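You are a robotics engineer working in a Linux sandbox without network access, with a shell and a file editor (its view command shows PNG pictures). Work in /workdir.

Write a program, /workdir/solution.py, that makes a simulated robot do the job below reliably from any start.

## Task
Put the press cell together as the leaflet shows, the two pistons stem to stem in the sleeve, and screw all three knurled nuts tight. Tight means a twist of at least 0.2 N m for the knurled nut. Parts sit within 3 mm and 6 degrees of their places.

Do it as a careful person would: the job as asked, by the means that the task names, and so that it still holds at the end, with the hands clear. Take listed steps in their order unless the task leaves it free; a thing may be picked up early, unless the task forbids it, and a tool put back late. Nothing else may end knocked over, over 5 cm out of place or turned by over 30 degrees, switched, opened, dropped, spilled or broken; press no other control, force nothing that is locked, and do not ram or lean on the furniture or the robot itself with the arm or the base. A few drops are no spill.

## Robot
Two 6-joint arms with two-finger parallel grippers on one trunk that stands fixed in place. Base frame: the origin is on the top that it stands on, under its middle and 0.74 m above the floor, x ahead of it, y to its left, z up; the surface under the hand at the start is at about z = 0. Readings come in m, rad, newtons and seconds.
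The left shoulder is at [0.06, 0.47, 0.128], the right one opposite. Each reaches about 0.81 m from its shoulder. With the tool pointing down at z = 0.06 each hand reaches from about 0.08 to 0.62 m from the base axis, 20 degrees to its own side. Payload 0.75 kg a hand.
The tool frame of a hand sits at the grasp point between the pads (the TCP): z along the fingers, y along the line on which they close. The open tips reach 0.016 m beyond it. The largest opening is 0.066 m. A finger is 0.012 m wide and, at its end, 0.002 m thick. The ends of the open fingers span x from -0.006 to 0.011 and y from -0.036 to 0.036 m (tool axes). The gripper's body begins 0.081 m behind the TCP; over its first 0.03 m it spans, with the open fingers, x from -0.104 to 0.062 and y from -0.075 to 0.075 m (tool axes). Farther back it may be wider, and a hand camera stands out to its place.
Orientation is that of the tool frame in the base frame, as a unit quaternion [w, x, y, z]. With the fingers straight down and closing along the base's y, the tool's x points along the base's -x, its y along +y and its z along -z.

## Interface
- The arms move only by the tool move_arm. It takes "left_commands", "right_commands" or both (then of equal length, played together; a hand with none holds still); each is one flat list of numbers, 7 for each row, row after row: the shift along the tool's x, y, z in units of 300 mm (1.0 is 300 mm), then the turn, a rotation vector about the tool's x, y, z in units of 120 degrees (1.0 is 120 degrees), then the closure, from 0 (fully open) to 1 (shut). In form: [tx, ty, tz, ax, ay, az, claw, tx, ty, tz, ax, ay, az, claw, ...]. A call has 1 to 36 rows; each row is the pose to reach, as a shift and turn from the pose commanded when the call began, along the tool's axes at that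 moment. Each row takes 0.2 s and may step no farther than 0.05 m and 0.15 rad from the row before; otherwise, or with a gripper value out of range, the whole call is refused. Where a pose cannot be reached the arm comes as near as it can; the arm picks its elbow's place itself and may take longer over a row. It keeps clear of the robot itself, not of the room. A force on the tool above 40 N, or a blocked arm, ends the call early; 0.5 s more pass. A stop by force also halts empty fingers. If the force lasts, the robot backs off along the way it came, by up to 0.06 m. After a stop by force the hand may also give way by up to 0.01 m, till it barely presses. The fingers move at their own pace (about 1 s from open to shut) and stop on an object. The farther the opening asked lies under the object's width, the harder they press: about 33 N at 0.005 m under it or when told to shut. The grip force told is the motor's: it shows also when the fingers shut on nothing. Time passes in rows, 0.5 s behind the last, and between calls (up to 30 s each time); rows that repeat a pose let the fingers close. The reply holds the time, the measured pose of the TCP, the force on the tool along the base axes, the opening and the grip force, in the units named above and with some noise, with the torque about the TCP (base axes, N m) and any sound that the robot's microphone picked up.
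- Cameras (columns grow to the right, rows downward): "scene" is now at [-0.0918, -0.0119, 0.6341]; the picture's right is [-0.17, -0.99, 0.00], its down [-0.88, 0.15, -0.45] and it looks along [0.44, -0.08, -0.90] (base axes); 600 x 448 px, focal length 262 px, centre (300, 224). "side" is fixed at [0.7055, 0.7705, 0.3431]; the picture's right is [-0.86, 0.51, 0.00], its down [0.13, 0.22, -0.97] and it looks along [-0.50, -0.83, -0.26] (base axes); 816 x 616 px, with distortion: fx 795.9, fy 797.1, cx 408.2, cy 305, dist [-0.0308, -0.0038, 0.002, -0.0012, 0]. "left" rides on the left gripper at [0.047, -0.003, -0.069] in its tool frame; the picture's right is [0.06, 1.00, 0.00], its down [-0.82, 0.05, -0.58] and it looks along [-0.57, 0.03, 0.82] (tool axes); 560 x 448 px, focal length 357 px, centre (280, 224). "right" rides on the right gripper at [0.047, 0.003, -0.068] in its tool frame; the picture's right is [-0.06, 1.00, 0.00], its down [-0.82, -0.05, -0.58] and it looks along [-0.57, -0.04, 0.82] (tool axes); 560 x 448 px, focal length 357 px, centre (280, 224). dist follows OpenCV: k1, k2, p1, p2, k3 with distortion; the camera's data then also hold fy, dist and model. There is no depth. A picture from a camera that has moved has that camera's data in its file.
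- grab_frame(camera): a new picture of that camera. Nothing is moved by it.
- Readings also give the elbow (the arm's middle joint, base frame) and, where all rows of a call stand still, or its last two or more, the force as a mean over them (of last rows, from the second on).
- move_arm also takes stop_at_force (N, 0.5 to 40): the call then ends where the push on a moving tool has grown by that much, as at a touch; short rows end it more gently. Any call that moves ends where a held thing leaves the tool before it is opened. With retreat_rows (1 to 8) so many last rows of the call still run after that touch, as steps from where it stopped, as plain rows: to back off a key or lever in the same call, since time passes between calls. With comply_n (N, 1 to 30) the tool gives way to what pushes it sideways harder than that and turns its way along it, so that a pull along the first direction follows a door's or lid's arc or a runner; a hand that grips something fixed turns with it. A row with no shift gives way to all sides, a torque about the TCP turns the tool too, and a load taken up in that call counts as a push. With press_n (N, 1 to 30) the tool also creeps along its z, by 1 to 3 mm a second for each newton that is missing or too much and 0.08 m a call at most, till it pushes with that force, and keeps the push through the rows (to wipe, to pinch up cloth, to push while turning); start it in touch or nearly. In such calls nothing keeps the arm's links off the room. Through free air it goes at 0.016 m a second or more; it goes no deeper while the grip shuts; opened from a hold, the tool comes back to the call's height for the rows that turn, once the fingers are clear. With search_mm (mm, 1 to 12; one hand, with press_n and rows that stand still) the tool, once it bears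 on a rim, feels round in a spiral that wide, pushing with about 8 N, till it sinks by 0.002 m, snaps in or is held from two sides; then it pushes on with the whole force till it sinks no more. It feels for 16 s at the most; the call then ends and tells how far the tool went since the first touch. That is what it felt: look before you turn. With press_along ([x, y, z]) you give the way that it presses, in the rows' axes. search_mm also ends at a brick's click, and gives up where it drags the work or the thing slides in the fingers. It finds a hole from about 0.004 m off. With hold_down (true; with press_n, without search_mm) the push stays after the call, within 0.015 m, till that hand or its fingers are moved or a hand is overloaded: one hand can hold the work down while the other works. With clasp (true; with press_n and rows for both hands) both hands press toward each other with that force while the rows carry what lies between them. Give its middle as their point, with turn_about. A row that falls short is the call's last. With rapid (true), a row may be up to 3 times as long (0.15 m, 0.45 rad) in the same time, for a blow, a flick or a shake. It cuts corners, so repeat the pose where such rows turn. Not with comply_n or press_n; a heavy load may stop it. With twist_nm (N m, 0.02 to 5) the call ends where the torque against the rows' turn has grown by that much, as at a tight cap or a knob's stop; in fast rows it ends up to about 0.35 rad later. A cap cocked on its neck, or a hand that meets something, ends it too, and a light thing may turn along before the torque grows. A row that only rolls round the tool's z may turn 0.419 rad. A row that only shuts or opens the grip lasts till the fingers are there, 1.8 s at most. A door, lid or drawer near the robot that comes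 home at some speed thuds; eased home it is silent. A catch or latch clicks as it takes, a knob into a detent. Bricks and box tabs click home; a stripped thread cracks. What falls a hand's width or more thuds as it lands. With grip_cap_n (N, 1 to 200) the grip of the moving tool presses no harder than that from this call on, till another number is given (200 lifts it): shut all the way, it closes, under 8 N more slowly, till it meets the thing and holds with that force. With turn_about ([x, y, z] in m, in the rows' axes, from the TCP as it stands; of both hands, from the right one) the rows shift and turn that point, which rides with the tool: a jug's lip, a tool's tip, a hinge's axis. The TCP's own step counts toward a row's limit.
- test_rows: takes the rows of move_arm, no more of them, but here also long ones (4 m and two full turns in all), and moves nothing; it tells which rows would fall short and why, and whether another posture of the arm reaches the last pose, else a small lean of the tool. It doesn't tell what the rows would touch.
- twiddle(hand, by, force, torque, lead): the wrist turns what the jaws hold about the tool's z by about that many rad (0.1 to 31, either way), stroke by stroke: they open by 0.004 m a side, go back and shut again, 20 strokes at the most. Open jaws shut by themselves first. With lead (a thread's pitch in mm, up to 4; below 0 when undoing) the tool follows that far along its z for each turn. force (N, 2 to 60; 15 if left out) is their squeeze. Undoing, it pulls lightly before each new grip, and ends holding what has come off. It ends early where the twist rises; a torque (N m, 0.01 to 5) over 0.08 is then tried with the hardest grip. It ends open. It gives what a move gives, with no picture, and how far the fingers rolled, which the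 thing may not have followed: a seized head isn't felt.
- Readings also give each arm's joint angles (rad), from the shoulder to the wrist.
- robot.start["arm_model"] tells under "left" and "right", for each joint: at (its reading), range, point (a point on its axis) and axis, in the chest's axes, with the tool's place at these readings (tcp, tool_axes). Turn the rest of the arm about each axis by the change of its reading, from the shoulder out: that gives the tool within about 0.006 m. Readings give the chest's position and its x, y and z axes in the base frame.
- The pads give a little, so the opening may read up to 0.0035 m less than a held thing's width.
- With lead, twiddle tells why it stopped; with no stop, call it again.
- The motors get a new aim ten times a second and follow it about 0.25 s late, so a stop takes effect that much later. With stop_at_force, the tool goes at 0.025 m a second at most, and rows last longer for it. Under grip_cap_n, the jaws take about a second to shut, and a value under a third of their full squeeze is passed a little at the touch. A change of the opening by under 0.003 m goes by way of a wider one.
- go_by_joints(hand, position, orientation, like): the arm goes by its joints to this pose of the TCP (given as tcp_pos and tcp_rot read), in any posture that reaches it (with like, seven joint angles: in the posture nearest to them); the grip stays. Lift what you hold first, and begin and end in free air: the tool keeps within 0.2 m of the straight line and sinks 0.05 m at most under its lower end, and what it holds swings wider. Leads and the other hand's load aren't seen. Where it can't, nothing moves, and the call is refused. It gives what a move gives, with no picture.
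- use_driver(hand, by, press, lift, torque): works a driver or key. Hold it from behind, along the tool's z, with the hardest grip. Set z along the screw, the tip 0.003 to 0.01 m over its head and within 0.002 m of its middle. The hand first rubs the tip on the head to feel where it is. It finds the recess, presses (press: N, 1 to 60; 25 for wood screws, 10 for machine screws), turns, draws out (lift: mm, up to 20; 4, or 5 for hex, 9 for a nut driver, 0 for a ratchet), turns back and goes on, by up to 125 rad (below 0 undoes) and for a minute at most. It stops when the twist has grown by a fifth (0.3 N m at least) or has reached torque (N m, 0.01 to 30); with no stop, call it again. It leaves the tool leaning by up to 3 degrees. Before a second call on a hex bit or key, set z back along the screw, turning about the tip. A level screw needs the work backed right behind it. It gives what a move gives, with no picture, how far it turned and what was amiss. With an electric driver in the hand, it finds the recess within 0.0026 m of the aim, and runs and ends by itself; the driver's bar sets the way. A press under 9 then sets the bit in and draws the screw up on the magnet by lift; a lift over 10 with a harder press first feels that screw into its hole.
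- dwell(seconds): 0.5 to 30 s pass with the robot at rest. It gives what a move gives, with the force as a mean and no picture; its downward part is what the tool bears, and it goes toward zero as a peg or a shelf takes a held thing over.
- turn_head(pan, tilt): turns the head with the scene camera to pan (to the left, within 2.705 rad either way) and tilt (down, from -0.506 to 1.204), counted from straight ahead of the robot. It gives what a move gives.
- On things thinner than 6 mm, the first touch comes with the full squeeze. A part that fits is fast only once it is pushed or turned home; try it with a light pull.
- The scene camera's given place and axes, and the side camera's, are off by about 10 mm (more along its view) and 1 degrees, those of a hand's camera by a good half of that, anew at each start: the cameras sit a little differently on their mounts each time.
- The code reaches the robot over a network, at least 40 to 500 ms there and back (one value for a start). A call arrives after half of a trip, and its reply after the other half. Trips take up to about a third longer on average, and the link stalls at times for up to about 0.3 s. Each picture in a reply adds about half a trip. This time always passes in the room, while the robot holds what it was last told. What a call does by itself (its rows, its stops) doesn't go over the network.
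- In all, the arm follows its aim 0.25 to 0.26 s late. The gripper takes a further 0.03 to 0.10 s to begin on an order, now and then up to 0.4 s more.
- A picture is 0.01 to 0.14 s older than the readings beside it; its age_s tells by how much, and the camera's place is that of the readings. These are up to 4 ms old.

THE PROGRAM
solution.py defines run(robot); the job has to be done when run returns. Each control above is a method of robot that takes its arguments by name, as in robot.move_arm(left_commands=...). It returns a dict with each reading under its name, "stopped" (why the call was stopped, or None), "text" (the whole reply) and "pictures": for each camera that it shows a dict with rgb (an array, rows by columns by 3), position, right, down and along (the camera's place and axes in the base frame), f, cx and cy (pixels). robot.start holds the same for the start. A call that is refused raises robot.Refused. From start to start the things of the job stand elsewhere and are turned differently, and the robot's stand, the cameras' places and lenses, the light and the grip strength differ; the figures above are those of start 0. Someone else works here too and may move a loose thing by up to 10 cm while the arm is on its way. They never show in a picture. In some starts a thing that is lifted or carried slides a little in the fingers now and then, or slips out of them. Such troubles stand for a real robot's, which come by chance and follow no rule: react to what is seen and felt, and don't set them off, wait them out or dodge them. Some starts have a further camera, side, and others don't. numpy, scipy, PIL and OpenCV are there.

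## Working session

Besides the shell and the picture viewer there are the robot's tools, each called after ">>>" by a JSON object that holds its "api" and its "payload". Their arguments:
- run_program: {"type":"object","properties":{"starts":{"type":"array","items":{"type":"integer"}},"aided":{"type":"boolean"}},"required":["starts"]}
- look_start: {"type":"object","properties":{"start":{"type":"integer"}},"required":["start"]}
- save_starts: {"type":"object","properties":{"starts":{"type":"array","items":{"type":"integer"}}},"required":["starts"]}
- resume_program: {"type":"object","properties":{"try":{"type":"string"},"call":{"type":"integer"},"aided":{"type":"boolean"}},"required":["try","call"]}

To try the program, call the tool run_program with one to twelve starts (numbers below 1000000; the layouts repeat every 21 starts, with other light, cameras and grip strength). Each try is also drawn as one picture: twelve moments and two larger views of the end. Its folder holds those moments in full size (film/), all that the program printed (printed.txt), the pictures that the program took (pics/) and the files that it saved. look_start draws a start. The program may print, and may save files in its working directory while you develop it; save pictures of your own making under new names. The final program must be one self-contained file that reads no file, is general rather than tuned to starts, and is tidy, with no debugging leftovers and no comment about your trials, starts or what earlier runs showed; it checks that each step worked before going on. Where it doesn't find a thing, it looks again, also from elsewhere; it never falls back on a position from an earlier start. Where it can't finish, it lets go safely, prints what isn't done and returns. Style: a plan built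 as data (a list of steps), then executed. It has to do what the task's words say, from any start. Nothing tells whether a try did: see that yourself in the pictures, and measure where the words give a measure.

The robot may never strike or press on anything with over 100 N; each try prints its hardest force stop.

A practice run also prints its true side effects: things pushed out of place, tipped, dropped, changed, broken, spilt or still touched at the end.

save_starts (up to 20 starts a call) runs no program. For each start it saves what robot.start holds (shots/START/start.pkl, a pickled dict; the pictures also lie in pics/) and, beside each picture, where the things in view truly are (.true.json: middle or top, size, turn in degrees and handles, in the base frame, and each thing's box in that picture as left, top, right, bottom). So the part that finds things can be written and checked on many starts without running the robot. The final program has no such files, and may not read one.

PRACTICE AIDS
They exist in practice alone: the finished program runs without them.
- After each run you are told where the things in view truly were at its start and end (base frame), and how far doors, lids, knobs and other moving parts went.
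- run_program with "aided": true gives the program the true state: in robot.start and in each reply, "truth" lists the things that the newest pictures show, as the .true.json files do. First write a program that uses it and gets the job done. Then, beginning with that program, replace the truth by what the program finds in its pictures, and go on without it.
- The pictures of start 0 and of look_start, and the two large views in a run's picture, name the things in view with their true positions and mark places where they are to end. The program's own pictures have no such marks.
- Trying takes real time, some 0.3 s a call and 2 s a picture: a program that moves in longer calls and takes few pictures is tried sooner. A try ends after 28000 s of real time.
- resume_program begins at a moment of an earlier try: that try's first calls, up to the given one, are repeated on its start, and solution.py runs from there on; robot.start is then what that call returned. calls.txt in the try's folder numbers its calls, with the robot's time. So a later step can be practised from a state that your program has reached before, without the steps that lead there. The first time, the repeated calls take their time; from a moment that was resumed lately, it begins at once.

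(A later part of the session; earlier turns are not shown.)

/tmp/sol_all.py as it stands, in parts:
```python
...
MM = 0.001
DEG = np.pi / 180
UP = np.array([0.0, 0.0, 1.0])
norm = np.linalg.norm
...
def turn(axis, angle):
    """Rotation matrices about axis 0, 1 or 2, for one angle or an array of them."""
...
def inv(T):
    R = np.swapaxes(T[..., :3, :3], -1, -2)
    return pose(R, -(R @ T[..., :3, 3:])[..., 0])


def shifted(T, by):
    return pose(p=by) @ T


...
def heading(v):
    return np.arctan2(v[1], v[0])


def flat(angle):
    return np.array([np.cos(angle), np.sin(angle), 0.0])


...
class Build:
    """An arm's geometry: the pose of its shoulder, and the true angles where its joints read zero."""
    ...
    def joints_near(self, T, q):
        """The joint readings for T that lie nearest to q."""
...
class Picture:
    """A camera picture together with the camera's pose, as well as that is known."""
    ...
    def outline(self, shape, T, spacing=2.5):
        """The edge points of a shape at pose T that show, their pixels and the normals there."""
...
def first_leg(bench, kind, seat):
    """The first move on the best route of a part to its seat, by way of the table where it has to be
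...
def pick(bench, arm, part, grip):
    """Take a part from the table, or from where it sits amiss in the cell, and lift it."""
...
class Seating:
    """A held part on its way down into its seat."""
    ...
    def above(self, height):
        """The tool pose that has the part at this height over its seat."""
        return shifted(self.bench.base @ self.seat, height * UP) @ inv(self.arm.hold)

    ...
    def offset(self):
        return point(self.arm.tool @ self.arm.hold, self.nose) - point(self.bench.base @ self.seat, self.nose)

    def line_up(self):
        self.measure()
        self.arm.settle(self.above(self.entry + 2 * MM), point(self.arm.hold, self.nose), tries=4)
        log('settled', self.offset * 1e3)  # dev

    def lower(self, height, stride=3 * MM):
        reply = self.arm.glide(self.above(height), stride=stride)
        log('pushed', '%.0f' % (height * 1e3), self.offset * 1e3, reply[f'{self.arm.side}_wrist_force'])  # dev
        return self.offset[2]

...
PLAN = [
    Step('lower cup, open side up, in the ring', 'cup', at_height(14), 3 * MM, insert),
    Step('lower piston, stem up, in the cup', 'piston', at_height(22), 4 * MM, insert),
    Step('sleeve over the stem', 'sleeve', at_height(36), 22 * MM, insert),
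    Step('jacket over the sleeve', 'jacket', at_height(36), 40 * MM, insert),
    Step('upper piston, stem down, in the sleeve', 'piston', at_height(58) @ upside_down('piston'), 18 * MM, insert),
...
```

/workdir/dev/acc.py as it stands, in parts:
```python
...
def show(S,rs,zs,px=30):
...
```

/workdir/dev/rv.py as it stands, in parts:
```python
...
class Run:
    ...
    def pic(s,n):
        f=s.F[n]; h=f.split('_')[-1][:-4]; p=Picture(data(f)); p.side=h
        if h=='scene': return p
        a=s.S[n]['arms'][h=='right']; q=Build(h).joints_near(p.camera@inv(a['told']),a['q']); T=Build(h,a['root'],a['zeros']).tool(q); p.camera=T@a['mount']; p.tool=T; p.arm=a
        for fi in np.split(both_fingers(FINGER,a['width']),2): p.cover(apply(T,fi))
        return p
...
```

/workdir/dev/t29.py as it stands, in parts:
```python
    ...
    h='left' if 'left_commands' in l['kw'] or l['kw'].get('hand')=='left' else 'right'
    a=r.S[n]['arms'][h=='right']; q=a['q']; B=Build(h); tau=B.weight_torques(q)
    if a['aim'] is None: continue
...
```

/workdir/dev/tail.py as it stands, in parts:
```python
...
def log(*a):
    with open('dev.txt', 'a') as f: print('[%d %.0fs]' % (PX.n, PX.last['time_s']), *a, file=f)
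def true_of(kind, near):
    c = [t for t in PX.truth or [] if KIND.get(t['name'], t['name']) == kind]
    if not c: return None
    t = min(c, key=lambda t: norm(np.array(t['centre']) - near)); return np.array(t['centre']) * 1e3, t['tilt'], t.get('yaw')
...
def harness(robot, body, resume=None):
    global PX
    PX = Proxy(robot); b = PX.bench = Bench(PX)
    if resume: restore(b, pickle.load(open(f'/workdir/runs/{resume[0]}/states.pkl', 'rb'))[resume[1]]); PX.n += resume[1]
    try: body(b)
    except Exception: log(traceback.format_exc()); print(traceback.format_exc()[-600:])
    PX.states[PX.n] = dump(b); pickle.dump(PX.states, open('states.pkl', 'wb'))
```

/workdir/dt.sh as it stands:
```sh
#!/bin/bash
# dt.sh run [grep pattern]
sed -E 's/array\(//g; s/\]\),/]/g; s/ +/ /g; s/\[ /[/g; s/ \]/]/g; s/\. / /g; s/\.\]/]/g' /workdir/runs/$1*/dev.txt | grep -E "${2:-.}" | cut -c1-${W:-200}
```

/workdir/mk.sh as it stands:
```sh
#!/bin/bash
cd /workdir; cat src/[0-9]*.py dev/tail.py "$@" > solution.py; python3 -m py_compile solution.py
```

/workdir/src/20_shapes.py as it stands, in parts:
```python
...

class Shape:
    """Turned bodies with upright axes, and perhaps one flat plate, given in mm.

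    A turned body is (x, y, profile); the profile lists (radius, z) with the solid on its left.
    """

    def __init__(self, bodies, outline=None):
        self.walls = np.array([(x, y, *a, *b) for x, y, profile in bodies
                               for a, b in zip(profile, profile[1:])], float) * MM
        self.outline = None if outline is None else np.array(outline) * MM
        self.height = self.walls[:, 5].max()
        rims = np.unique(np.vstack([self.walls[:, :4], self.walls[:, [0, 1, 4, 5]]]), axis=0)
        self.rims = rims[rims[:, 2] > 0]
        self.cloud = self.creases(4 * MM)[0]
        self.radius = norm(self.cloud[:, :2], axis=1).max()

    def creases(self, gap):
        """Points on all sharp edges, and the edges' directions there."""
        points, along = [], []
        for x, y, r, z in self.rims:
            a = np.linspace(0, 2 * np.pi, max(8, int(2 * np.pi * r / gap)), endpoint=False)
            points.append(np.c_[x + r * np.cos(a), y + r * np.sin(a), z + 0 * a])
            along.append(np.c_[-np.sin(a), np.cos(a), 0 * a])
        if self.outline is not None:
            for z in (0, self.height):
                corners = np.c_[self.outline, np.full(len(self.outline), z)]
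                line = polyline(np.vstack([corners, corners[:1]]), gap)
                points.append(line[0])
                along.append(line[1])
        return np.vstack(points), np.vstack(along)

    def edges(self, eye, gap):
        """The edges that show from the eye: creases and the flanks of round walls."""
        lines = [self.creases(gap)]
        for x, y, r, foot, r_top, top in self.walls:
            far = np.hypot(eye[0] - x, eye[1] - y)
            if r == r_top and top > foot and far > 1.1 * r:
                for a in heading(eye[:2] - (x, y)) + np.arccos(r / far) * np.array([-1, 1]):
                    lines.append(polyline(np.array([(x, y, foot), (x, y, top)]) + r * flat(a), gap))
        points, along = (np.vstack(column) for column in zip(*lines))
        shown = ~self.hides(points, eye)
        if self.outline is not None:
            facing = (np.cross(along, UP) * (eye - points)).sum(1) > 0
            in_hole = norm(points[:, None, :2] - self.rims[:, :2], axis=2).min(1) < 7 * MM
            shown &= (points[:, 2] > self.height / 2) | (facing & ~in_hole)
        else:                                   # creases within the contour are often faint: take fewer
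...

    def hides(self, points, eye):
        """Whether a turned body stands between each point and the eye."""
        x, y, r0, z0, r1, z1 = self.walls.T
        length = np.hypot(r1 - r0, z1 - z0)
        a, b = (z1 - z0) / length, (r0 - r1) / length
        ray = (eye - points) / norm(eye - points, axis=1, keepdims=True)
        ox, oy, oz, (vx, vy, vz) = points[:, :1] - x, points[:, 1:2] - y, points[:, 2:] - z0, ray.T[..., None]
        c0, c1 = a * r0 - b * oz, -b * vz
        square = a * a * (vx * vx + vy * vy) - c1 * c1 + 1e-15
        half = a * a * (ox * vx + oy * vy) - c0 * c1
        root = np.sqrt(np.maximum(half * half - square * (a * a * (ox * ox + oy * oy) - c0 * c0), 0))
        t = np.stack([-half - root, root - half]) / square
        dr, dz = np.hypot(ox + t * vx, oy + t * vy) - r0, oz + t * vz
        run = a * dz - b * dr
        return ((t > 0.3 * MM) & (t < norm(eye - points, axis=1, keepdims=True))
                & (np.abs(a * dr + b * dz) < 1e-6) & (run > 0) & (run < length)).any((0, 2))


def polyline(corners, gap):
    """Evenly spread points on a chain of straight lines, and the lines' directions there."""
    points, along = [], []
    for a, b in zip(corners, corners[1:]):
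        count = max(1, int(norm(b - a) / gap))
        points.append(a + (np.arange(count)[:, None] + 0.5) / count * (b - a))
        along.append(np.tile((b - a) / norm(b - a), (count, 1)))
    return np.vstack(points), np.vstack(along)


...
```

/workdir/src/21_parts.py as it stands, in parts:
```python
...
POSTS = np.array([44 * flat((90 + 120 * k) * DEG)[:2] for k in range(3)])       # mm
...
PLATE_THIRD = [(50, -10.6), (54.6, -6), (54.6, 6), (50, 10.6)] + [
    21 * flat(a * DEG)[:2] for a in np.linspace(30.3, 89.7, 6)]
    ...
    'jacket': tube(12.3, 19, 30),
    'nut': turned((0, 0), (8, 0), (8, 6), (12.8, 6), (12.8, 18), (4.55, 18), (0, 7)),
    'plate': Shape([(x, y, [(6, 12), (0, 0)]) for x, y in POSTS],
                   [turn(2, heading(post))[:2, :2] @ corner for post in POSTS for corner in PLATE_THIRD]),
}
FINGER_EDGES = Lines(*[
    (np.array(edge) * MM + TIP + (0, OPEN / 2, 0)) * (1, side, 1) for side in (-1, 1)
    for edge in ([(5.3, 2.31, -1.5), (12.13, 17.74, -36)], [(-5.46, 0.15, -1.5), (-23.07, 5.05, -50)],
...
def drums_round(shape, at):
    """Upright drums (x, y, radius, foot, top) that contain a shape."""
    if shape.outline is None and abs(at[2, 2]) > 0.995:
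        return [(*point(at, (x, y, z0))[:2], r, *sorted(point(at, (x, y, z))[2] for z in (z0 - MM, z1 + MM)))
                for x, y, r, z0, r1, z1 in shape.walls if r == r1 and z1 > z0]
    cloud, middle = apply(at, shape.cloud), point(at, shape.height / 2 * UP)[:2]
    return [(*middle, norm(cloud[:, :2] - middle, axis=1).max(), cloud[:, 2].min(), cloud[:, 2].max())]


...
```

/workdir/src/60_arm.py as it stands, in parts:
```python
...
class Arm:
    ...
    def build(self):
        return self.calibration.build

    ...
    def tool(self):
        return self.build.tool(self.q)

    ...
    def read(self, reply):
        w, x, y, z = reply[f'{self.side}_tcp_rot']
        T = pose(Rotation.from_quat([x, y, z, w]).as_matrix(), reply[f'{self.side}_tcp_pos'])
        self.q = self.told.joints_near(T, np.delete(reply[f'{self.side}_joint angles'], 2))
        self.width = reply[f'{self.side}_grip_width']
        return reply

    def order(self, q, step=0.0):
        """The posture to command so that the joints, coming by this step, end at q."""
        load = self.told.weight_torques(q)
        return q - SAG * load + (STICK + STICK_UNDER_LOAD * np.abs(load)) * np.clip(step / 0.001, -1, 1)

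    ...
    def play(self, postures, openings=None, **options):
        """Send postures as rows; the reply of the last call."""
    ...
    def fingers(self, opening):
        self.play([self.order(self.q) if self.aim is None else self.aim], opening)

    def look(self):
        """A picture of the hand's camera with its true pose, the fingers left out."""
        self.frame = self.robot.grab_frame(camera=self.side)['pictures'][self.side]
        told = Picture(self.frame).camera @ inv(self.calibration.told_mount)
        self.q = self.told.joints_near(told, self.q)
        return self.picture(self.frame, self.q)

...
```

```bash
cd /workdir && python3 - <<'EOF'
s=open('src/60_arm.py').read()
s=s.replace('''        told = Picture(self.frame).camera @ inv(self.calibration.told_mount)
        self.q = self.told.joints_near(told, self.q)
''','')
open('src/60_arm.py','w').write(s)
s=open('dev/rv.py').read()
s=s.replace("q=Build(h).joints_near(p.camera@inv(a['told']),a['q']);","q=a['q'];")
open('dev/rv.py','w').write(s)

s=open('src/20_shapes.py').read()
i=s.index('class Shape'); j=s.index('    def hides')
s=s[:i]+'''class Shape:
    """Turned bodies with upright axes, given in mm.

    A turned body is (x, y, profile); the profile lists (radius, z) with the solid on its left.
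    """

    def __init__(self, bodies):
        self.walls = np.array([(x, y, *a, *b) for x, y, profile in bodies
                               for a, b in zip(profile, profile[1:])], float) * MM
        self.height = self.walls[:, [3, 5]].max()
        rims = np.unique(np.vstack([self.walls[:, :4], self.walls[:, [0, 1, 4, 5]]]), axis=0)
        self.rims = rims[rims[:, 2] > 0]
        self.cloud = self.creases(4 * MM)[0]
        self.radius = norm(self.cloud[:, :2], axis=1).max()

    def creases(self, gap):
        """Points on all sharp edges, and the edges' directions there."""
        lines = []
        for x, y, r, z in self.rims:
            a = np.linspace(0, 2 * np.pi, max(8, int(2 * np.pi * r / gap)), endpoint=False)
            lines.append((np.c_[x + r * np.cos(a), y + r * np.sin(a), z + 0 * a], np.c_[-np.sin(a), np.cos(a), 0 * a]))
        return joined(lines)

    def edges(self, eye, gap):
        """The edges that show from the eye: the contour, and more sparsely the creases within it."""
        lines = [self.creases(gap)]
        for x, y, r, foot, r_top, top in self.walls:
            far = np.hypot(eye[0] - x, eye[1] - y)
            if r == r_top and top > foot and far > 1.1 * r:
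                for a in heading(eye[:2] - (x, y)) + np.arccos(r / far) * np.array([-1, 1]):
                    lines.append(polyline(np.array([(x, y, foot), (x, y, top)]) + r * flat(a), gap))
        points, along = joined(lines)
        shown = ~self.hides(points, eye)
        spare = shown & (np.arange(len(points)) % 3 > 0) & (along[:, 2] == 0)
        shown[spare] = ~self.hides(points[spare] + (points[spare] - eye) * 0.5 * MM / norm(eye), eye)
        return points[shown], along[shown]

'''+s[j:]
i=s.index('def polyline')
s=s[:i]+'''class Plate(Shape):
    """A flat plate with an outline that is wholly in sight from its middle, and round holes; in mm."""

    def __init__(self, outline, thickness, holes, bore):
        self.corners = np.array([(*corner, 0) for corner in outline + outline[:1]]) * MM
        super().__init__([(x, y, [(bore, thickness), (0, 0)]) for x, y in holes])

    def creases(self, gap):
        return joined([super().creases(gap)] + [polyline(self.corners + z * UP, gap) for z in (0, self.height)])

    def edges(self, eye, gap):
        points, along = self.creases(gap)
        shown = (points[:, 2] > self.height / 2) | ((np.cross(along, UP) * (eye - points)).sum(1) > 0)
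        return points[shown], along[shown]

    def hides(self, points, eye):
        edge = polyline(self.corners, 2 * MM)[0]
        share = (np.array([[0], [self.height]]) - points[:, 2]) / (eye[2] - points[:, 2] + 1e-9)
        x, y, _ = np.moveaxis(points + share[..., None] * (eye - points), -1, 0)
        extent = np.interp(np.arctan2(y, x), heading(edge.T), norm(edge, axis=1), period=2 * np.pi)
        return ((share > 0) & (share < 1) & (np.hypot(x, y) < extent)).any(0)


def joined(lines):
    return tuple(np.vstack(column) for column in zip(*lines))


def polyline(corners, gap):
    """Evenly spread points on a chain of straight lines, and the lines' directions there."""
    lines = []
    for a, b in zip(corners, corners[1:]):
        count = max(1, int(norm(b - a) / gap))
        lines.append((a + (np.arange(count)[:, None] + 0.5) / count * (b - a),
                      np.tile((b - a) / norm(b - a), (count, 1))))
    return joined(lines)


class Lines:
    """A thing known by some straight edges that always show."""

    def __init__(self, *chains):
        self.chains = [np.array(corners, float) for corners in chains]

    def edges(self, eye, gap):
        return joined([polyline(corners, gap) for corners in self.chains])
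'''
open('src/20_shapes.py','w').write(s)
s=open('src/21_parts.py').read()
s=s.replace("(12.8, 6), (12.8, 18), (4.55, 18)","(12.5, 6), (12.5, 18), (4.5, 18)")
i=s.index("    'plate': Shape("); j=s.index("}\nFINGER_EDGES")
s=s[:i]+"""    'plate': Plate([turn(2, heading(post))[:2, :2] @ corner for post in POSTS for corner in PLATE_THIRD],
                   12, POSTS, 6),
"""+s[j:]
s=s.replace("if shape.outline is None and abs","if not isinstance(shape, Plate) and abs")
open('src/21_parts.py','w').write(s)
EOF
cat > dev/e10.py <<'EOF'
def body(b):
    a = b.arms[1]; seat = b.base @ PLAN[7].seat; q0 = a.q.copy(); T0 = a.tool; a.read(PX.start); log((a.tool[:3, 3] - T0[:3, 3]) * 1e3); q0 = a.q.copy(); T0 = a.tool
    def st(t, r):
        a.look(); log(t, 'q5 %.2f' % a.q[5], (a.tool[:3, 3] - T0[:3, 3]) * 1e3, r['right_wrist_force'], r['right_moment'], 'w %.1f' % (a.width * 1e3), r.get('heard'), true_of('nut', a.tool[:3, 3]), true_of('press cell base', a.tool[:3, 3]))
    def roll(to, down, opening=None, **kw):
        n = int(abs(to - a.q[5]) / 0.14) + 1
        g = a.build.joints_near(shifted(T0, -down * UP), q0); g[5] = to
        qs = np.linspace(a.q, g, n + 1)[1:]; qs[:, :5] = g[:5]
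        return a.play(list(a.order(qs)) + [a.order(g)], opening, **kw)
    st('back', roll(-2.8, 2 * MM))
    for to in (-2, -1, 0, 1.4, 2.8): st('fwd', roll(to, 8 * MM))
    st('pull', roll(2.8, -7 * MM))
    st('rest', roll(2.8, 2 * MM))
    a.fingers(0.034); st('back', roll(-2.8, 2 * MM)); a.fingers(0); st('fwd', roll(2.8, 3 * MM))
    for by in (12, 31):
        r = a.read(PX.twiddle(hand=a.side, by=by, lead=1.25, torque=0.3)); st('tw', r); log(r['text'].split('right_elbow')[1])
def run(robot): harness(robot, body, ('015_start3', 261))
EOF
./mk.sh dev/e10.py
```

```text
(no output)
```

>>> {"api": "resume_program", "payload": {"try": "015_start3", "call": 261, "aided": true}}

```text
start 3: the program ran to its end; ended at 582 s after 30 calls; force stops 0; side effects: ssc nut0 on the floor; picture: runs/017_start3/film.png
truly, at the start (base frame, m): press cell base middle [0.269, -0.036, 0.062], turned -57.0 degrees; insulating cup middle [0.231, 0.08, 0.006], turned 35.0 degrees; cell piston middle [0.074, -0.061, 0.018], turned 171.0 degrees; pellet sleeve middle [0.132, 0.107, 0.02], turned -4.0 degrees; steel jacket middle [0.112, 0.269, 0.015], turned -6.0 degrees; cell piston middle [0.436, -0.277, 0.018], turned -89.0 degrees; insulating cup middle [0.346, -0.136, 0.006], turned -53.0 degrees; three-armed top plate middle [0.18, -0.255, 0.006], turned -47.0 degrees; knurled nut middle [0.284, -0.342, 0.009], turned 114.0 degrees; knurled nut middle [0.464, -0.089, 0.009], turned -31.0 degrees; knurled nut middle [0.251, -0.178, 0.009], turned -164.0 degrees; leaflet middle [0.503, 0.101, 0.133], turned -48.0 degrees
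truly, at the end (base frame, m): press cell base middle [0.269, -0.036, 0.062], turned -57.0 degrees; insulating cup middle [0.269, -0.036, 0.02], turned 88.0 degrees; cell piston middle [0.269, -0.036, 0.04], turned -178.0 degrees; pellet sleeve middle [0.27, -0.037, 0.056], turned -138.0 degrees; steel jacket middle [0.27, -0.037, 0.051], turned -137.0 degrees; cell piston middle [0.27, -0.037, 0.076], turned -82.0 degrees; insulating cup middle [0.27, -0.037, 0.096], turned -63.0 degrees; three-armed top plate middle [0.278, -0.031, 0.108], turned -57.0 degrees; knurled nut middle [1.255, -1.186, -0.727], turned 124.0 degrees; knurled nut middle [0.464, -0.089, 0.009], turned -31.0 degrees; knurled nut middle [0.251, -0.178, 0.009], turned -164.0 degrees; leaflet middle [0.503, 0.101, 0.133], turned -48.0 degrees
```

```bash
cd /workdir; W=500 ./dt.sh 017 | grep -v "^left\|^chest\|elbow\|^head"
```

```text
[263 526s] [-1.2 0.6 -0]
[265 533s] back q5 -2.80 [-0.3 0.6 0.2] [5.6, 11.7, 5.9] [-0.26, 0.12, -0.01] w 24.3 None ([309., -12., 134] 1, -55.0) ([269., -36., 62] 0, -57.0)
[267 535s] fwd q5 -2.01 [1.6 0.8 -0.3] [8.2, 13.9, 12.8] [-0.33, 0.1, 0.03] w 24.3 None ([311., -12., 133] 2, -101.0) ([269., -36., 62] 0, -57.0)
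[269 538s] fwd q5 -1.00 [2.4 -0.2 0.1] [4.0, 3.6, 5.4] [-0.13, 0.12, -0.02] w 24.3 None ([312., -14., 134] 3, -158.0) ([269., -36., 62] 0, -57.0)
[271 542s] fwd q5 -0.00 [2.2 -0.3 0.4] [3.0, 1.9, 4.8] [0.04, 0.04, 0.04] w 24.3 None ([311., -14., 134] 4, 144.0) ([269., -36., 62] 0, -57.0)
[273 545s] fwd q5 1.39 [1.2 0 0.3] [-0.1, -1.7, 2.6] [0.01, 0.05, 0.02] w 24.3 None ([309., -13., 134] 3, 64.0) ([269., -36., 62] 0, -57.0)
[275 549s] fwd q5 2.79 [0.8 -0.4 0.1] [2.4, 3.7, 4.7] [-0.22, 0.16, 0.02] w 24.3 None ([310., -13., 134] 1, -16.0) ([269., -36., 62] 0, -57.0)
[277 550s] pull q5 2.79 [0 -1.8 10.4] [-7.8, -13.2, -5.9] [0.23, -0.2, 0.0] w 24.3 None ([309., -14., 144] 2, -16.0) ([269., -36., 62] 0, -57.0)
[279 552s] rest q5 2.80 [0.3 -1.3 3.2] [4.6, 8.8, 4.2] [-0.29, 0.07, -0.03] w 24.3 None ([309., -14., 137] 2, -16.0) ([269., -36., 62] 0, -57.0)
[283 564s] back q5 -2.80 [-0.1 0.7 6] [-0.7, -1.6, 0.3] [0.19, -0.11, 0.0] w 34.3 None ([464., -89., 9] 0, -31.0) ([269., -36., 62] 0, -57.0)
[287 576s] fwd q5 2.80 [-0.1 -0.1 4.3] [0.2, 1.0, 1.3] [-0.31, 0.12, 0.01] w 0.0 None ([251., -178., 9] 0, -164.0) ([269., -36., 62] 0, -57.0)
[288 578s] twiddle STOPPED the jaws are shut, and hold nothing
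[289 578s] tw q5 2.80 [0 -0.1 3.9] [-0.1, -0.6, 1.8] [-0.24, 0.07, 0.03] w 0.0 None ([251., -178., 9] 0, -164.0) ([269., -36., 62] 0, -57.0)
[289 578s] : [0.1619, -0.2781, 0.3429]
fingers rolled: 0.0
strokes: 0
stopped: the jaws are shut, and hold nothing
[290 581s] twiddle STOPPED the jaws are shut, and hold nothing
[291 581s] tw q5 2.80 [0 0.1 3.7] [0.3, 0.1, 1.2] [-0.16, 0.07, -0.01] w 0.0 None ([251., -178., 9] 0, -164.0) ([269., -36., 62] 0, -57.0)
[291 581s] : [0.1619, -0.2781, 0.3429]
fingers rolled: 0.0
strokes: 0
stopped: the jaws are shut, and hold nothing
```

```bash
cd /workdir && cat > dev/e10.py <<'EOF'
def body(b):
    stp = PLAN[7]; leg = first_leg(b, stp.kind, stp.seat); pick(b, leg.arm, leg.part, leg.grip); a = leg.arm
    s = Seating(b, a, stp); s.line_up(); log('stud', (b.base @ stp.seat)[:3, 3] * 1e3, 'hold', a.hold[:3, 3] * 1e3, a.hold[:3, 2] / DEG)
    def st(t, r):
        a.look(); log(t, 'q5 %.2f' % a.q[5], s.offset * 1e3, r['right_wrist_force'], r['right_moment'], 'w %.1f' % (a.width * 1e3), r.get('heard'), true_of('nut', a.tool[:3, 3]), true_of('press cell base', a.tool[:3, 3]))
    def roll(to, height, opening=None, **kw):
        n = int(abs(to - a.q[5]) / 0.14) + 1
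        g = a.build.joints_near(s.above(height), a.q); g[5] = to
        qs = np.linspace(a.q, g, n + 1)[1:]; qs[:, :5] = g[:5]
        return a.play(list(a.order(qs)) + [a.order(g)], opening, **kw)
    s.lower(4 * MM, 2 * MM); st('down', PX.last)
    st('back', roll(-2.8, 7 * MM))
    for to in (-2, -1, 0, 1.4, 2.8): st('fwd', roll(to, 3 * MM))
    z = s.offset[2]; st('pull', roll(2.8, z + 7 * MM))
    if s.offset[2] > z + 3 * MM: return
    st('rest', roll(2.8, z))
    a.fingers(0.034); st('back', roll(-2.8, z - MM)); a.fingers(0); st('fwd', roll(2.8, z - 2 * MM))
    for by in (12, 31):
        r = a.read(PX.twiddle(hand=a.side, by=by, lead=1.25, torque=0.3)); st('tw', r); log(r['text'].split('right_elbow')[1])
def run(robot): harness(robot, body, ('015_start3', 241))
EOF
./mk.sh dev/e10.py
```

```text
(no output)
```

>>> {"api": "resume_program", "payload": {"try": "015_start3", "call": 241, "aided": true}}

```text
start 3: the program ran to its end; ended at 667 s after 50 calls; force stops 0; side effects: ssc nut0 is still touched; picture: runs/018_start3/film.png
truly, at the start (base frame, m): press cell base middle [0.269, -0.036, 0.062], turned -57.0 degrees; insulating cup middle [0.231, 0.08, 0.006], turned 35.0 degrees; cell piston middle [0.074, -0.061, 0.018], turned 171.0 degrees; pellet sleeve middle [0.132, 0.107, 0.02], turned -4.0 degrees; steel jacket middle [0.112, 0.269, 0.015], turned -6.0 degrees; cell piston middle [0.436, -0.277, 0.018], turned -89.0 degrees; insulating cup middle [0.346, -0.136, 0.006], turned -53.0 degrees; three-armed top plate middle [0.18, -0.255, 0.006], turned -47.0 degrees; knurled nut middle [0.284, -0.342, 0.009], turned 114.0 degrees; knurled nut middle [0.464, -0.089, 0.009], turned -31.0 degrees; knurled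 nut middle [0.251, -0.178, 0.009], turned -164.0 degrees; leaflet middle [0.503, 0.101, 0.133], turned -48.0 degrees
truly, at the end (base frame, m): press cell base middle [0.27, -0.036, 0.062], turned -56.0 degrees; insulating cup middle [0.27, -0.035, 0.02], turned 88.0 degrees; cell piston middle [0.27, -0.036, 0.04], turned -177.0 degrees; pellet sleeve middle [0.27, -0.036, 0.056], turned -137.0 degrees; steel jacket middle [0.27, -0.036, 0.051], turned -137.0 degrees; cell piston middle [0.27, -0.036, 0.076], turned -81.0 degrees; insulating cup middle [0.27, -0.036, 0.096], turned -62.0 degrees; three-armed top plate middle [0.279, -0.03, 0.108], turned -56.0 degrees; knurled nut middle [0.306, -0.011, 0.127], turned 52.0 degrees; knurled nut middle [0.464, -0.089, 0.009], turned -31.0 degrees; knurled nut middle [0.251, -0.178, 0.009], turned -164.0 degrees; leaflet middle [0.503, 0.101, 0.133], turned -48.0 degrees
```

```bash
cd /workdir; W=500 ./dt.sh 018 | grep -v "^left\|^chest\|elbow\|^head"
```

```text
[243 492s] leg nut [284 -342 9] right grip 0 0 cost 2.1 2.3 0.0 None
[245 498s] sight nut 0.77 61 [-1.5 0.2 0.1] [282.5 -341.8 9.1] ([284., -342., 9] 0, 114.0)
[247 501s] sight nut 0.77 68 [-0.1 -0.1 0.3] [282.4 -341.9 9.4] ([284., -342., 9] 0, 114.0)
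[251 509s] at grasp [-0.4 0.6 0.5]
[252 509s] sight nut 0.58 96 [-0.1 0.1 -0.7] [282.3 -341.8 8.7] ([284., -342., 9] 0, 114.0)
[255 513s] hold nut 0.61 54 [-0.1 0.4 0.4 -0 -0 -0] loose 0.62 [-0.2 0.3 0.7 -0.1 -0.5 -0.1] w 24.3
[255 513s] at [281.5 -340.6 53.3] tilt 0.1 ([283., -341., 54] 0, 113.0)
[257 518s] hold nut 0.62 55 [0.1 0 0.1 -0.1 0.1 -0] loose 0.62 [0.2 0 -0 -0.2 0.4 -0] w 24.3
[257 518s] at [305.5 -12.7 151] tilt 0.1 ([307., -13., 151] 0, 140.0)
[257 518s] base 0.66 74 [-1.9 0.4 -0 -0.1 0 0.8] [267.5 -36 -0] ([269., -36., 62] 0, -57.0)
[259 521s] hold nut 0.64 55 [0.2 0 -0.2 -0.1 0.1 -0] loose 0.64 [0.3 0 -0.5 -0.4 0.4 -0] w 24.3
[259 521s] at [304.9 -12.1 137.9] tilt 0.3 ([307., -12., 138] 0, 141.0)
[259 521s] base 0.68 70 [-0 1.1 0.1 0 0 0] [267.5 -34.9 0.1] ([269., -36., 62] 0, -57.0)
[261 525s] settled [-0.1 -0.3 11.3]
[261 525s] stud [304.3 -10.6 114.4] hold [0.3 0.5 27] [-0.5 -0.3 -57.3]
[262 527s] pushed 4 [0.3 -0.2 7.8] [3.3, 6.7, 5.4]
[263 527s] down q5 0.04 [0.3 -0.2 7.8] [3.3, 6.7, 5.4] [0.02, 0.13, 0.05] w 24.3 None ([306., -11., 131] 1, 139.0) ([269., -36., 63] 1, -57.0)
[265 532s] back q5 -2.79 [0.7 -0.5 10.8] [5.5, 9.4, 6.7] [-0.33, 0.21, -0.05] w 24.0 None ([306., -10., 133] 1, -71.0) ([269., -36., 62] 0, -57.0)
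[267 535s] fwd q5 -2.01 [1.5 -1.5 8.1] [4.6, 7.0, 8.6] [-0.37, 0.0, 0.04] w 24.0 None ([306., -11., 130] 0, -112.0) ([269., -36., 63] 0, -57.0)
[269 538s] fwd q5 -1.00 [0.7 -1.6 7.9] [6.9, 11.8, 10.6] [-0.38, 0.3, 0.04] w 24.0 None ([306., -11., 130] 0, -169.0) ([269., -36., 63] 0, -57.0)
[271 542s] fwd q5 -0.00 [0.1 -0.9 7.8] [-5.7, -11.8, -4.5] [0.25, -0.13, 0.08] w 24.0 None ([306., -11., 130] 0, 135.0) ([270., -36., 63] 0, -57.0)
[273 545s] fwd q5 1.39 [0.8 -0.9 7.5] [4.5, 9.4, 9.6] [-0.52, 0.23, 0.09] w 24.0 None ([306., -12., 130] 0, 56.0) ([270., -36., 62] 0, -57.0)
[275 549s] fwd q5 2.79 [1.5 -1.3 7.2] [-0.5, -2.5, 1.2] [0.06, 0.03, 0.04] w 24.0 None ([306., -12., 129] 0, -24.0) ([270., -36., 62] 0, -57.0)
[277 550s] pull q5 2.80 [-1.3 -3.5 9.4] [-11.4, -19.7, -17.1] [0.22, -0.28, -0.03] w 24.0 None ([304., -14., 131] 1, -24.0) ([268., -37., 63] 1, -57.0)
[279 552s] rest q5 2.79 [0.6 -1.3 8.3] [4.0, 5.7, -1.2] [-0.28, 0.32, -0.01] w 24.0 None ([306., -12., 130] 0, -24.0) ([270., -36., 63] 0, -56.0)
[283 564s] back q5 -2.79 [1.4 -0.3 9.8] [-1.1, -2.9, -0.4] [-0.01, -0.01, -0.02] w 34.0 None ([306., -11., 129] 0, -26.0) ([270., -36., 62] 0, -56.0)
[287 576s] fwd q5 2.79 [1.8 -0.1 9.1] [-4.5, -7.6, -0.6] [0.21, -0.22, 0.06] w 24.0 None ([306., -11., 128] 0, 14.0) ([270., -36., 62] 0, -56.0)
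[289 638s] tw q5 3.03 [1 -1.9 3.1] [2.3, 4.7, 1.3] [-0.04, 0.12, 0.05] w 58.5 None ([306., -11., 127] 0, 53.0) ([270., -36., 62] 0, -56.0)
[289 638s] : [0.162, -0.276, 0.3421]
fingers rolled: 5.777
strokes: 6
[290 666s] twiddle STOPPED the arm has no room for the strokes
[291 666s] tw q5 2.90 [0.5 -2.7 1.3] [-0.4, -1.8, 1.3] [0.09, -0.22, 0.07] w 24.5 None ([306., -11., 127] 0, 52.0) ([270., -36., 62] 0, -56.0)
[291 666s] : [0.163, -0.277, 0.3419]
fingers rolled: 0.052
strokes: 3
stopped: the arm has no room for the strokes
```

```bash
cd /workdir && ls && wc -l src/*.py dev/*.py && cat mk.sh dt.sh && cat src/00_head.py src/10_kin.py
```

```text
__pycache__
dev
dt.sh
mk.sh
pics
runs
shots
solution.py
src
start0
v
    89 src/00_head.py
   122 src/10_kin.py
   103 src/20_shapes.py
    74 src/21_parts.py
   129 src/30_room.py
   158 src/40_vision.py
    64 src/50_calib.py
   143 src/60_arm.py
    75 src/65_grips.py
   154 src/70_bench.py
    38 src/75_routes.py
   210 src/80_handling.py
    22 src/90_plan.py
    27 dev/acc.py
    40 dev/bot1.py
    13 dev/dv.py
    18 dev/e1.py
    20 dev/e10.py
    25 dev/e2.py
    31 dev/e3.py
    10 dev/e4.py
    29 dev/e5.py
     8 dev/e6.py
    16 dev/e7.py
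    22 dev/e8.py
    14 dev/e9.py
    19 dev/lay.py
    72 dev/lib0.py
     6 dev/mod.py
    15 dev/mont.py
     6 dev/plot.py
    21 dev/rv.py
    12 dev/t1.py
    11 dev/t10.py
    36 dev/t11.py
    13 dev/t12.py
    20 dev/t13.py
    20 dev/t14.py
     5 dev/t15.py
    30 dev/t16.py
    24 dev/t17.py
    25 dev/t18.py
     8 dev/t19.py
    12 dev/t2.py
    11 dev/t20.py
    18 dev/t21.py
    13 dev/t22.py
     9 dev/t23.py
    12 dev/t24.py
    16 dev/t25.py
     6 dev/t26.py
    16 dev/t27.py
     9 dev/t28.py
    11 dev/t29.py
    24 dev/t3.py
    15 dev/t30.py
    16 dev/t31.py
    21 dev/t4.py
    22 dev/t5.py
    33 dev/t6.py
     7 dev/t7.py
    16 dev/t8.py
    19 dev/t9.py
    56 dev/tail.py
   125 dev/vis0.py
    16 dev/zoom.py
  2500 total
#!/bin/bash
cd /workdir; cat src/[0-9]*.py dev/tail.py "$@" > solution.py; python3 -m py_compile solution.py
#!/bin/bash
# dt.sh run [grep pattern]
sed -E 's/array\(//g; s/\]\),/]/g; s/ +/ /g; s/\[ /[/g; s/ \]/]/g; s/\. / /g; s/\.\]/]/g' /workdir/runs/$1*/dev.txt | grep -E "${2:-.}" | cut -c1-${W:-200}
"""Assemble the press cell as the leaflet shows and screw its three nuts tight."""
import functools
import itertools
import operator
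from collections import namedtuple

import cv2
import numpy as np
from scipy.optimize import least_squares
from scipy.spatial.transform import Rotation

MM = 0.001
DEG = np.pi / 180
UP = np.array([0.0, 0.0, 1.0])
norm = np.linalg.norm


class Trouble(Exception):
    """A step did not work; the message tells what was seen or felt."""


# ---------------------------------------------------------------- poses

def turn(axis, angle):
    """Rotation matrices about axis 0, 1 or 2, for one angle or an array of them."""
    c, s = np.cos(angle), np.sin(angle)
    i, j = (axis + 1) % 3, (axis + 2) % 3
    R = np.zeros(np.shape(angle) + (3, 3))
    R[..., axis, axis] = 1
    R[..., i, i], R[..., i, j], R[..., j, i], R[..., j, j] = c, -s, s, c
    return R


def pose(R=np.eye(3), p=(0.0, 0.0, 0.0)):
    T = np.zeros(np.broadcast_shapes(np.shape(R)[:-2], np.shape(p)[:-1]) + (4, 4))
    T[..., :3, :3], T[..., :3, 3], T[..., 3, 3] = R, p, 1
    return T


def inv(T):
    R = np.swapaxes(T[..., :3, :3], -1, -2)
    return pose(R, -(R @ T[..., :3, 3:])[..., 0])


def shifted(T, by):
    return pose(p=by) @ T


def apply(T, points):
    return points @ np.swapaxes(T[..., :3, :3], -1, -2) + T[..., None, :3, 3]


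def point(T, p):
    return T[..., :3, :3] @ np.asarray(p, float) + T[..., :3, 3]


def rotvec(R):
    return Rotation.from_matrix(R).as_rotvec()


def rotmat(v):
    return Rotation.from_rotvec(v).as_matrix()


def to_six(T):
    return np.concatenate([T[..., :3, 3], rotvec(T[..., :3, :3])], -1)


def from_six(x):
    return pose(rotmat(x[..., 3:]), x[..., :3])


def wrap(angle, period=2 * np.pi):
    return (angle + period / 2) % period - period / 2


def heading(v):
    return np.arctan2(v[1], v[0])


def flat(angle):
    return np.array([np.cos(angle), np.sin(angle), 0.0])


def swing(a, b):
    """The smallest rotation that takes direction a to direction b."""
    axis = np.cross(a, b)
    return rotmat(axis / (norm(axis) + 1e-12) * np.arctan2(norm(axis), np.dot(a, b)))


# ---------------------------------------------------------------- the robot's build

SIDE = {'left': 1.0, 'right': -1.0}
UPPER_ARM, ELBOW_BEND, FOREARM, HAND = 0.30585, 0.19595, 0.3, 0.1997
LOW = np.array([-3.054, -1.815, 0.035, -3.054, -1.832, -3.054])
HIGH = np.array([3.054, 1.221, 3.106, 3.054, 2.199, 3.054])
WRIST_TO_TOOL = turn(1, np.pi / 2)
OPEN = 0.066
TIP = np.array([3.0, 0.0, 16.5]) * MM       # middle of the finger ends, tool frame


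class Build:
    """An arm's geometry: the pose of its shoulder, and the true angles where its joints read zero."""

    def __init__(self, side, root=None, zeros=np.zeros(6)):
        self.sign, self.zeros = -SIDE[side], zeros
        self.root = pose(p=[0.06, 0.47 * SIDE[side], 0.128]) if root is None else root

    def chain(self, q):
        """Points on the six joint axes, the axes and the tool pose, for joint readings q (..., 6)."""
        q, s = np.moveaxis(q + self.zeros, -1, 0), self.sign
        waist = self.root[:3, :3] @ turn(2, s * q[0])
        fore = waist @ turn(1, q[1] + q[2] - np.pi / 2)
        rolled = fore @ turn(0, s * q[3])
        R = rolled @ turn(1, q[4]) @ turn(0, s * q[5]) @ WRIST_TO_TOOL
        elbow = self.root[:3, 3] + (waist @ turn(1, q[1] + ELBOW_BEND))[..., 2] * UPPER_ARM
        wrist = elbow + fore[..., 0] * FOREARM
        shoulder = np.broadcast_to(self.root[:3, 3], elbow.shape)
        points = np.stack([shoulder, shoulder, elbow, wrist, wrist, wrist], -2)
        axes = np.stack([s * waist[..., 2], waist[..., 1], waist[..., 1],
                         s * fore[..., 0], rolled[..., 1], s * R[..., 2]], -2)
        return points, axes, pose(R, wrist + R[..., 2] * HAND)

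    def tool(self, q):
        return self.chain(q)[2]

    def joints(self, T, branch):
        """Joint readings for tool poses T with the wrist bent down (branch 1) or up (-1); nan if too far."""
        T, s = inv(self.root) @ T, self.sign
        w = T[..., :3, 3] - T[..., :3, 2] * HAND
        out, far = np.hypot(w[..., 0], w[..., 1]), norm(w, axis=-1)
        with np.errstate(invalid='ignore'):
            at_root = np.arccos((UPPER_ARM**2 + far**2 - FOREARM**2) / (2 * UPPER_ARM * far))
            at_elbow = np.arccos((UPPER_ARM**2 + FOREARM**2 - far**2) / (2 * UPPER_ARM * FOREARM))
        waist = np.arctan2(w[..., 1], w[..., 0])
        lift = np.arctan2(out, w[..., 2]) - at_root - ELBOW_BEND
        bend = np.pi - at_elbow + ELBOW_BEND
        M = turn(1, np.pi / 2 - lift - bend) @ turn(2, -waist) @ T[..., :3, :3] @ WRIST_TO_TOOL.T
        return np.stack([s * waist, lift, bend,
                         s * np.arctan2(branch * M[..., 1, 0], -branch * M[..., 2, 0]),
                         branch * np.arccos(np.clip(M[..., 0, 0], -1, 1)),
                         s * np.arctan2(branch * M[..., 0, 1], branch * M[..., 0, 2])], -1) - self.zeros

    def joints_near(self, T, q):
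        """The joint readings for T that lie nearest to q."""
        steps = wrap(np.array([self.joints(T, branch) for branch in (1, -1)]) - q)
        step = steps[np.argmin(norm(steps, axis=1))]
        bend = q[4] + step[4] + self.zeros[4]
        if abs(bend) < 0.03:                # straight wrist: only the sum of the two rolls counts
            step[3:] = 0, step[4] + bend * (np.cos(step[3]) - 1), wrap(step[3] + step[5])
        return q + step

    def weight_torques(self, q):
        """The torques (N m) that the arm's own weight puts on its joints."""
        points, axes, T = self.chain(q)
        root, elbow, wrist = points[..., 0, :], points[..., 2, :], points[..., 3, :]
        masses = [(0.8, root + 0.7 * (elbow - root), 2), (0.85, elbow + 0.62 * (wrist - elbow), 3),
                  (0.25, point(T, [0, 0, -0.13]), 5), (0.6, point(T, [-0.025, 0, -0.09]), 6)]
        return sum((np.cross(at[..., None, :] - points, -9.81 * kg * UP) * axes).sum(-1)
                   * (np.arange(6) < joints) for kg, at, joints in masses)


def joint_room(q):
    return np.nan_to_num(np.minimum(q - LOW, HIGH - q).min(-1), nan=-1.0)


def comfortable(q, room=0.1):
    """Whether postures are clear of the joints' ends, of a straight elbow and of a straight wrist."""
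    return (joint_room(q) > room) & (q[..., 2] > 0.4) & (np.abs(q[..., 4]) > 0.14 + room)


def skin(sections, gap=6.0):
    """Points on a body given by rectangular sections (x0, x1, y0, y1, mm behind the finger ends)."""
    def span(a, b, length):
        return np.linspace(a, b, int(np.ceil(length / gap)) + 1)

    sections, points = np.array(sections, float), []
    for a, b in zip(sections, sections[1:]):
        for x0, x1, y0, y1, back in span(a, b, np.abs(b - a).max()):
            points += [(x, y, -back) for x in span(x0, x1, x1 - x0) for y in span(y0, y1, y1 - y0)
                       if x in (x0, x1) or y in (y0, y1) or back == sections[0, 4]]
    return np.unique(points, axis=0) * MM + TIP * UP


FINGER = skin([(-2, 8, 0, 2, 0), (-20, 20, 5, 24.5, 50), (-27, 27, 7, 26, 66), (-20, 20, 8, 26.5, 90)], 5.0)
PALM = np.vstack([
    skin([(-17, 19, -75, 75, 91), (-17, 19, -75, 75, 115)], 7.0),                       # rail
    skin([(-32, 32, -60, 60, 108), (-32, 32, -60, 60, 115)], 8.0),                      # back plate
    skin([(-39, -24, -15, 15, 103), (-39, -24, -15, 15, 120)]),                         # motor
    skin([(-104, -39, -24, 24, 113), (-116, -39, -24, 24, 140), (-80, -39, -24, 24, 156)], 8.0),
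    skin([(17, 40, -3, 3, 99), (17, 40, -3, 3, 105)]),                                  # camera stalk
    skin([(52, 56, -9, 9, 90), (39, 62, -9, 9, 100), (48, 52, -9, 9, 111)])])           # camera
HAND_BALLS = np.array([                                                                 # x, y, z, radius
    (0, -60, -87, 27), (0, 60, -87, 27), (0, -25, -87, 36), (0, 25, -87, 36), (50, 0, -84, 16),
    (-88, 0, -117, 36), (-45, 0, -110, 30), (-8, 0, -125, 36), (-8, 0, -160, 42)]) * MM
FINGER_BALLS = np.array([(3, 3, 8, 11), (2, 8, -10, 17), (0, 14, -32, 25), (0, 17, -55, 31)]) * MM


def both_fingers(finger, width):
    one = finger + np.eye(finger.shape[1])[1] * width / 2
    return np.vstack([one, one * (1 - 2 * np.eye(finger.shape[1])[1])])


@functools.lru_cache
def hand_patches(width):
    """The hand's outline in small patches of points, with the centre and radius of each patch."""
    points = np.vstack([PALM, both_fingers(FINGER, width)])
    cell = np.unique(points // (22 * MM), axis=0, return_inverse=True)[1].ravel()
    patches = np.array([np.resize(points[cell == k], (np.bincount(cell).max(), 3)) for k in range(cell.max() + 1)])
    centres = (patches.min(1) + patches.max(1)) / 2
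    return patches, centres, norm(patches - centres[:, None], axis=2).max(1)
```

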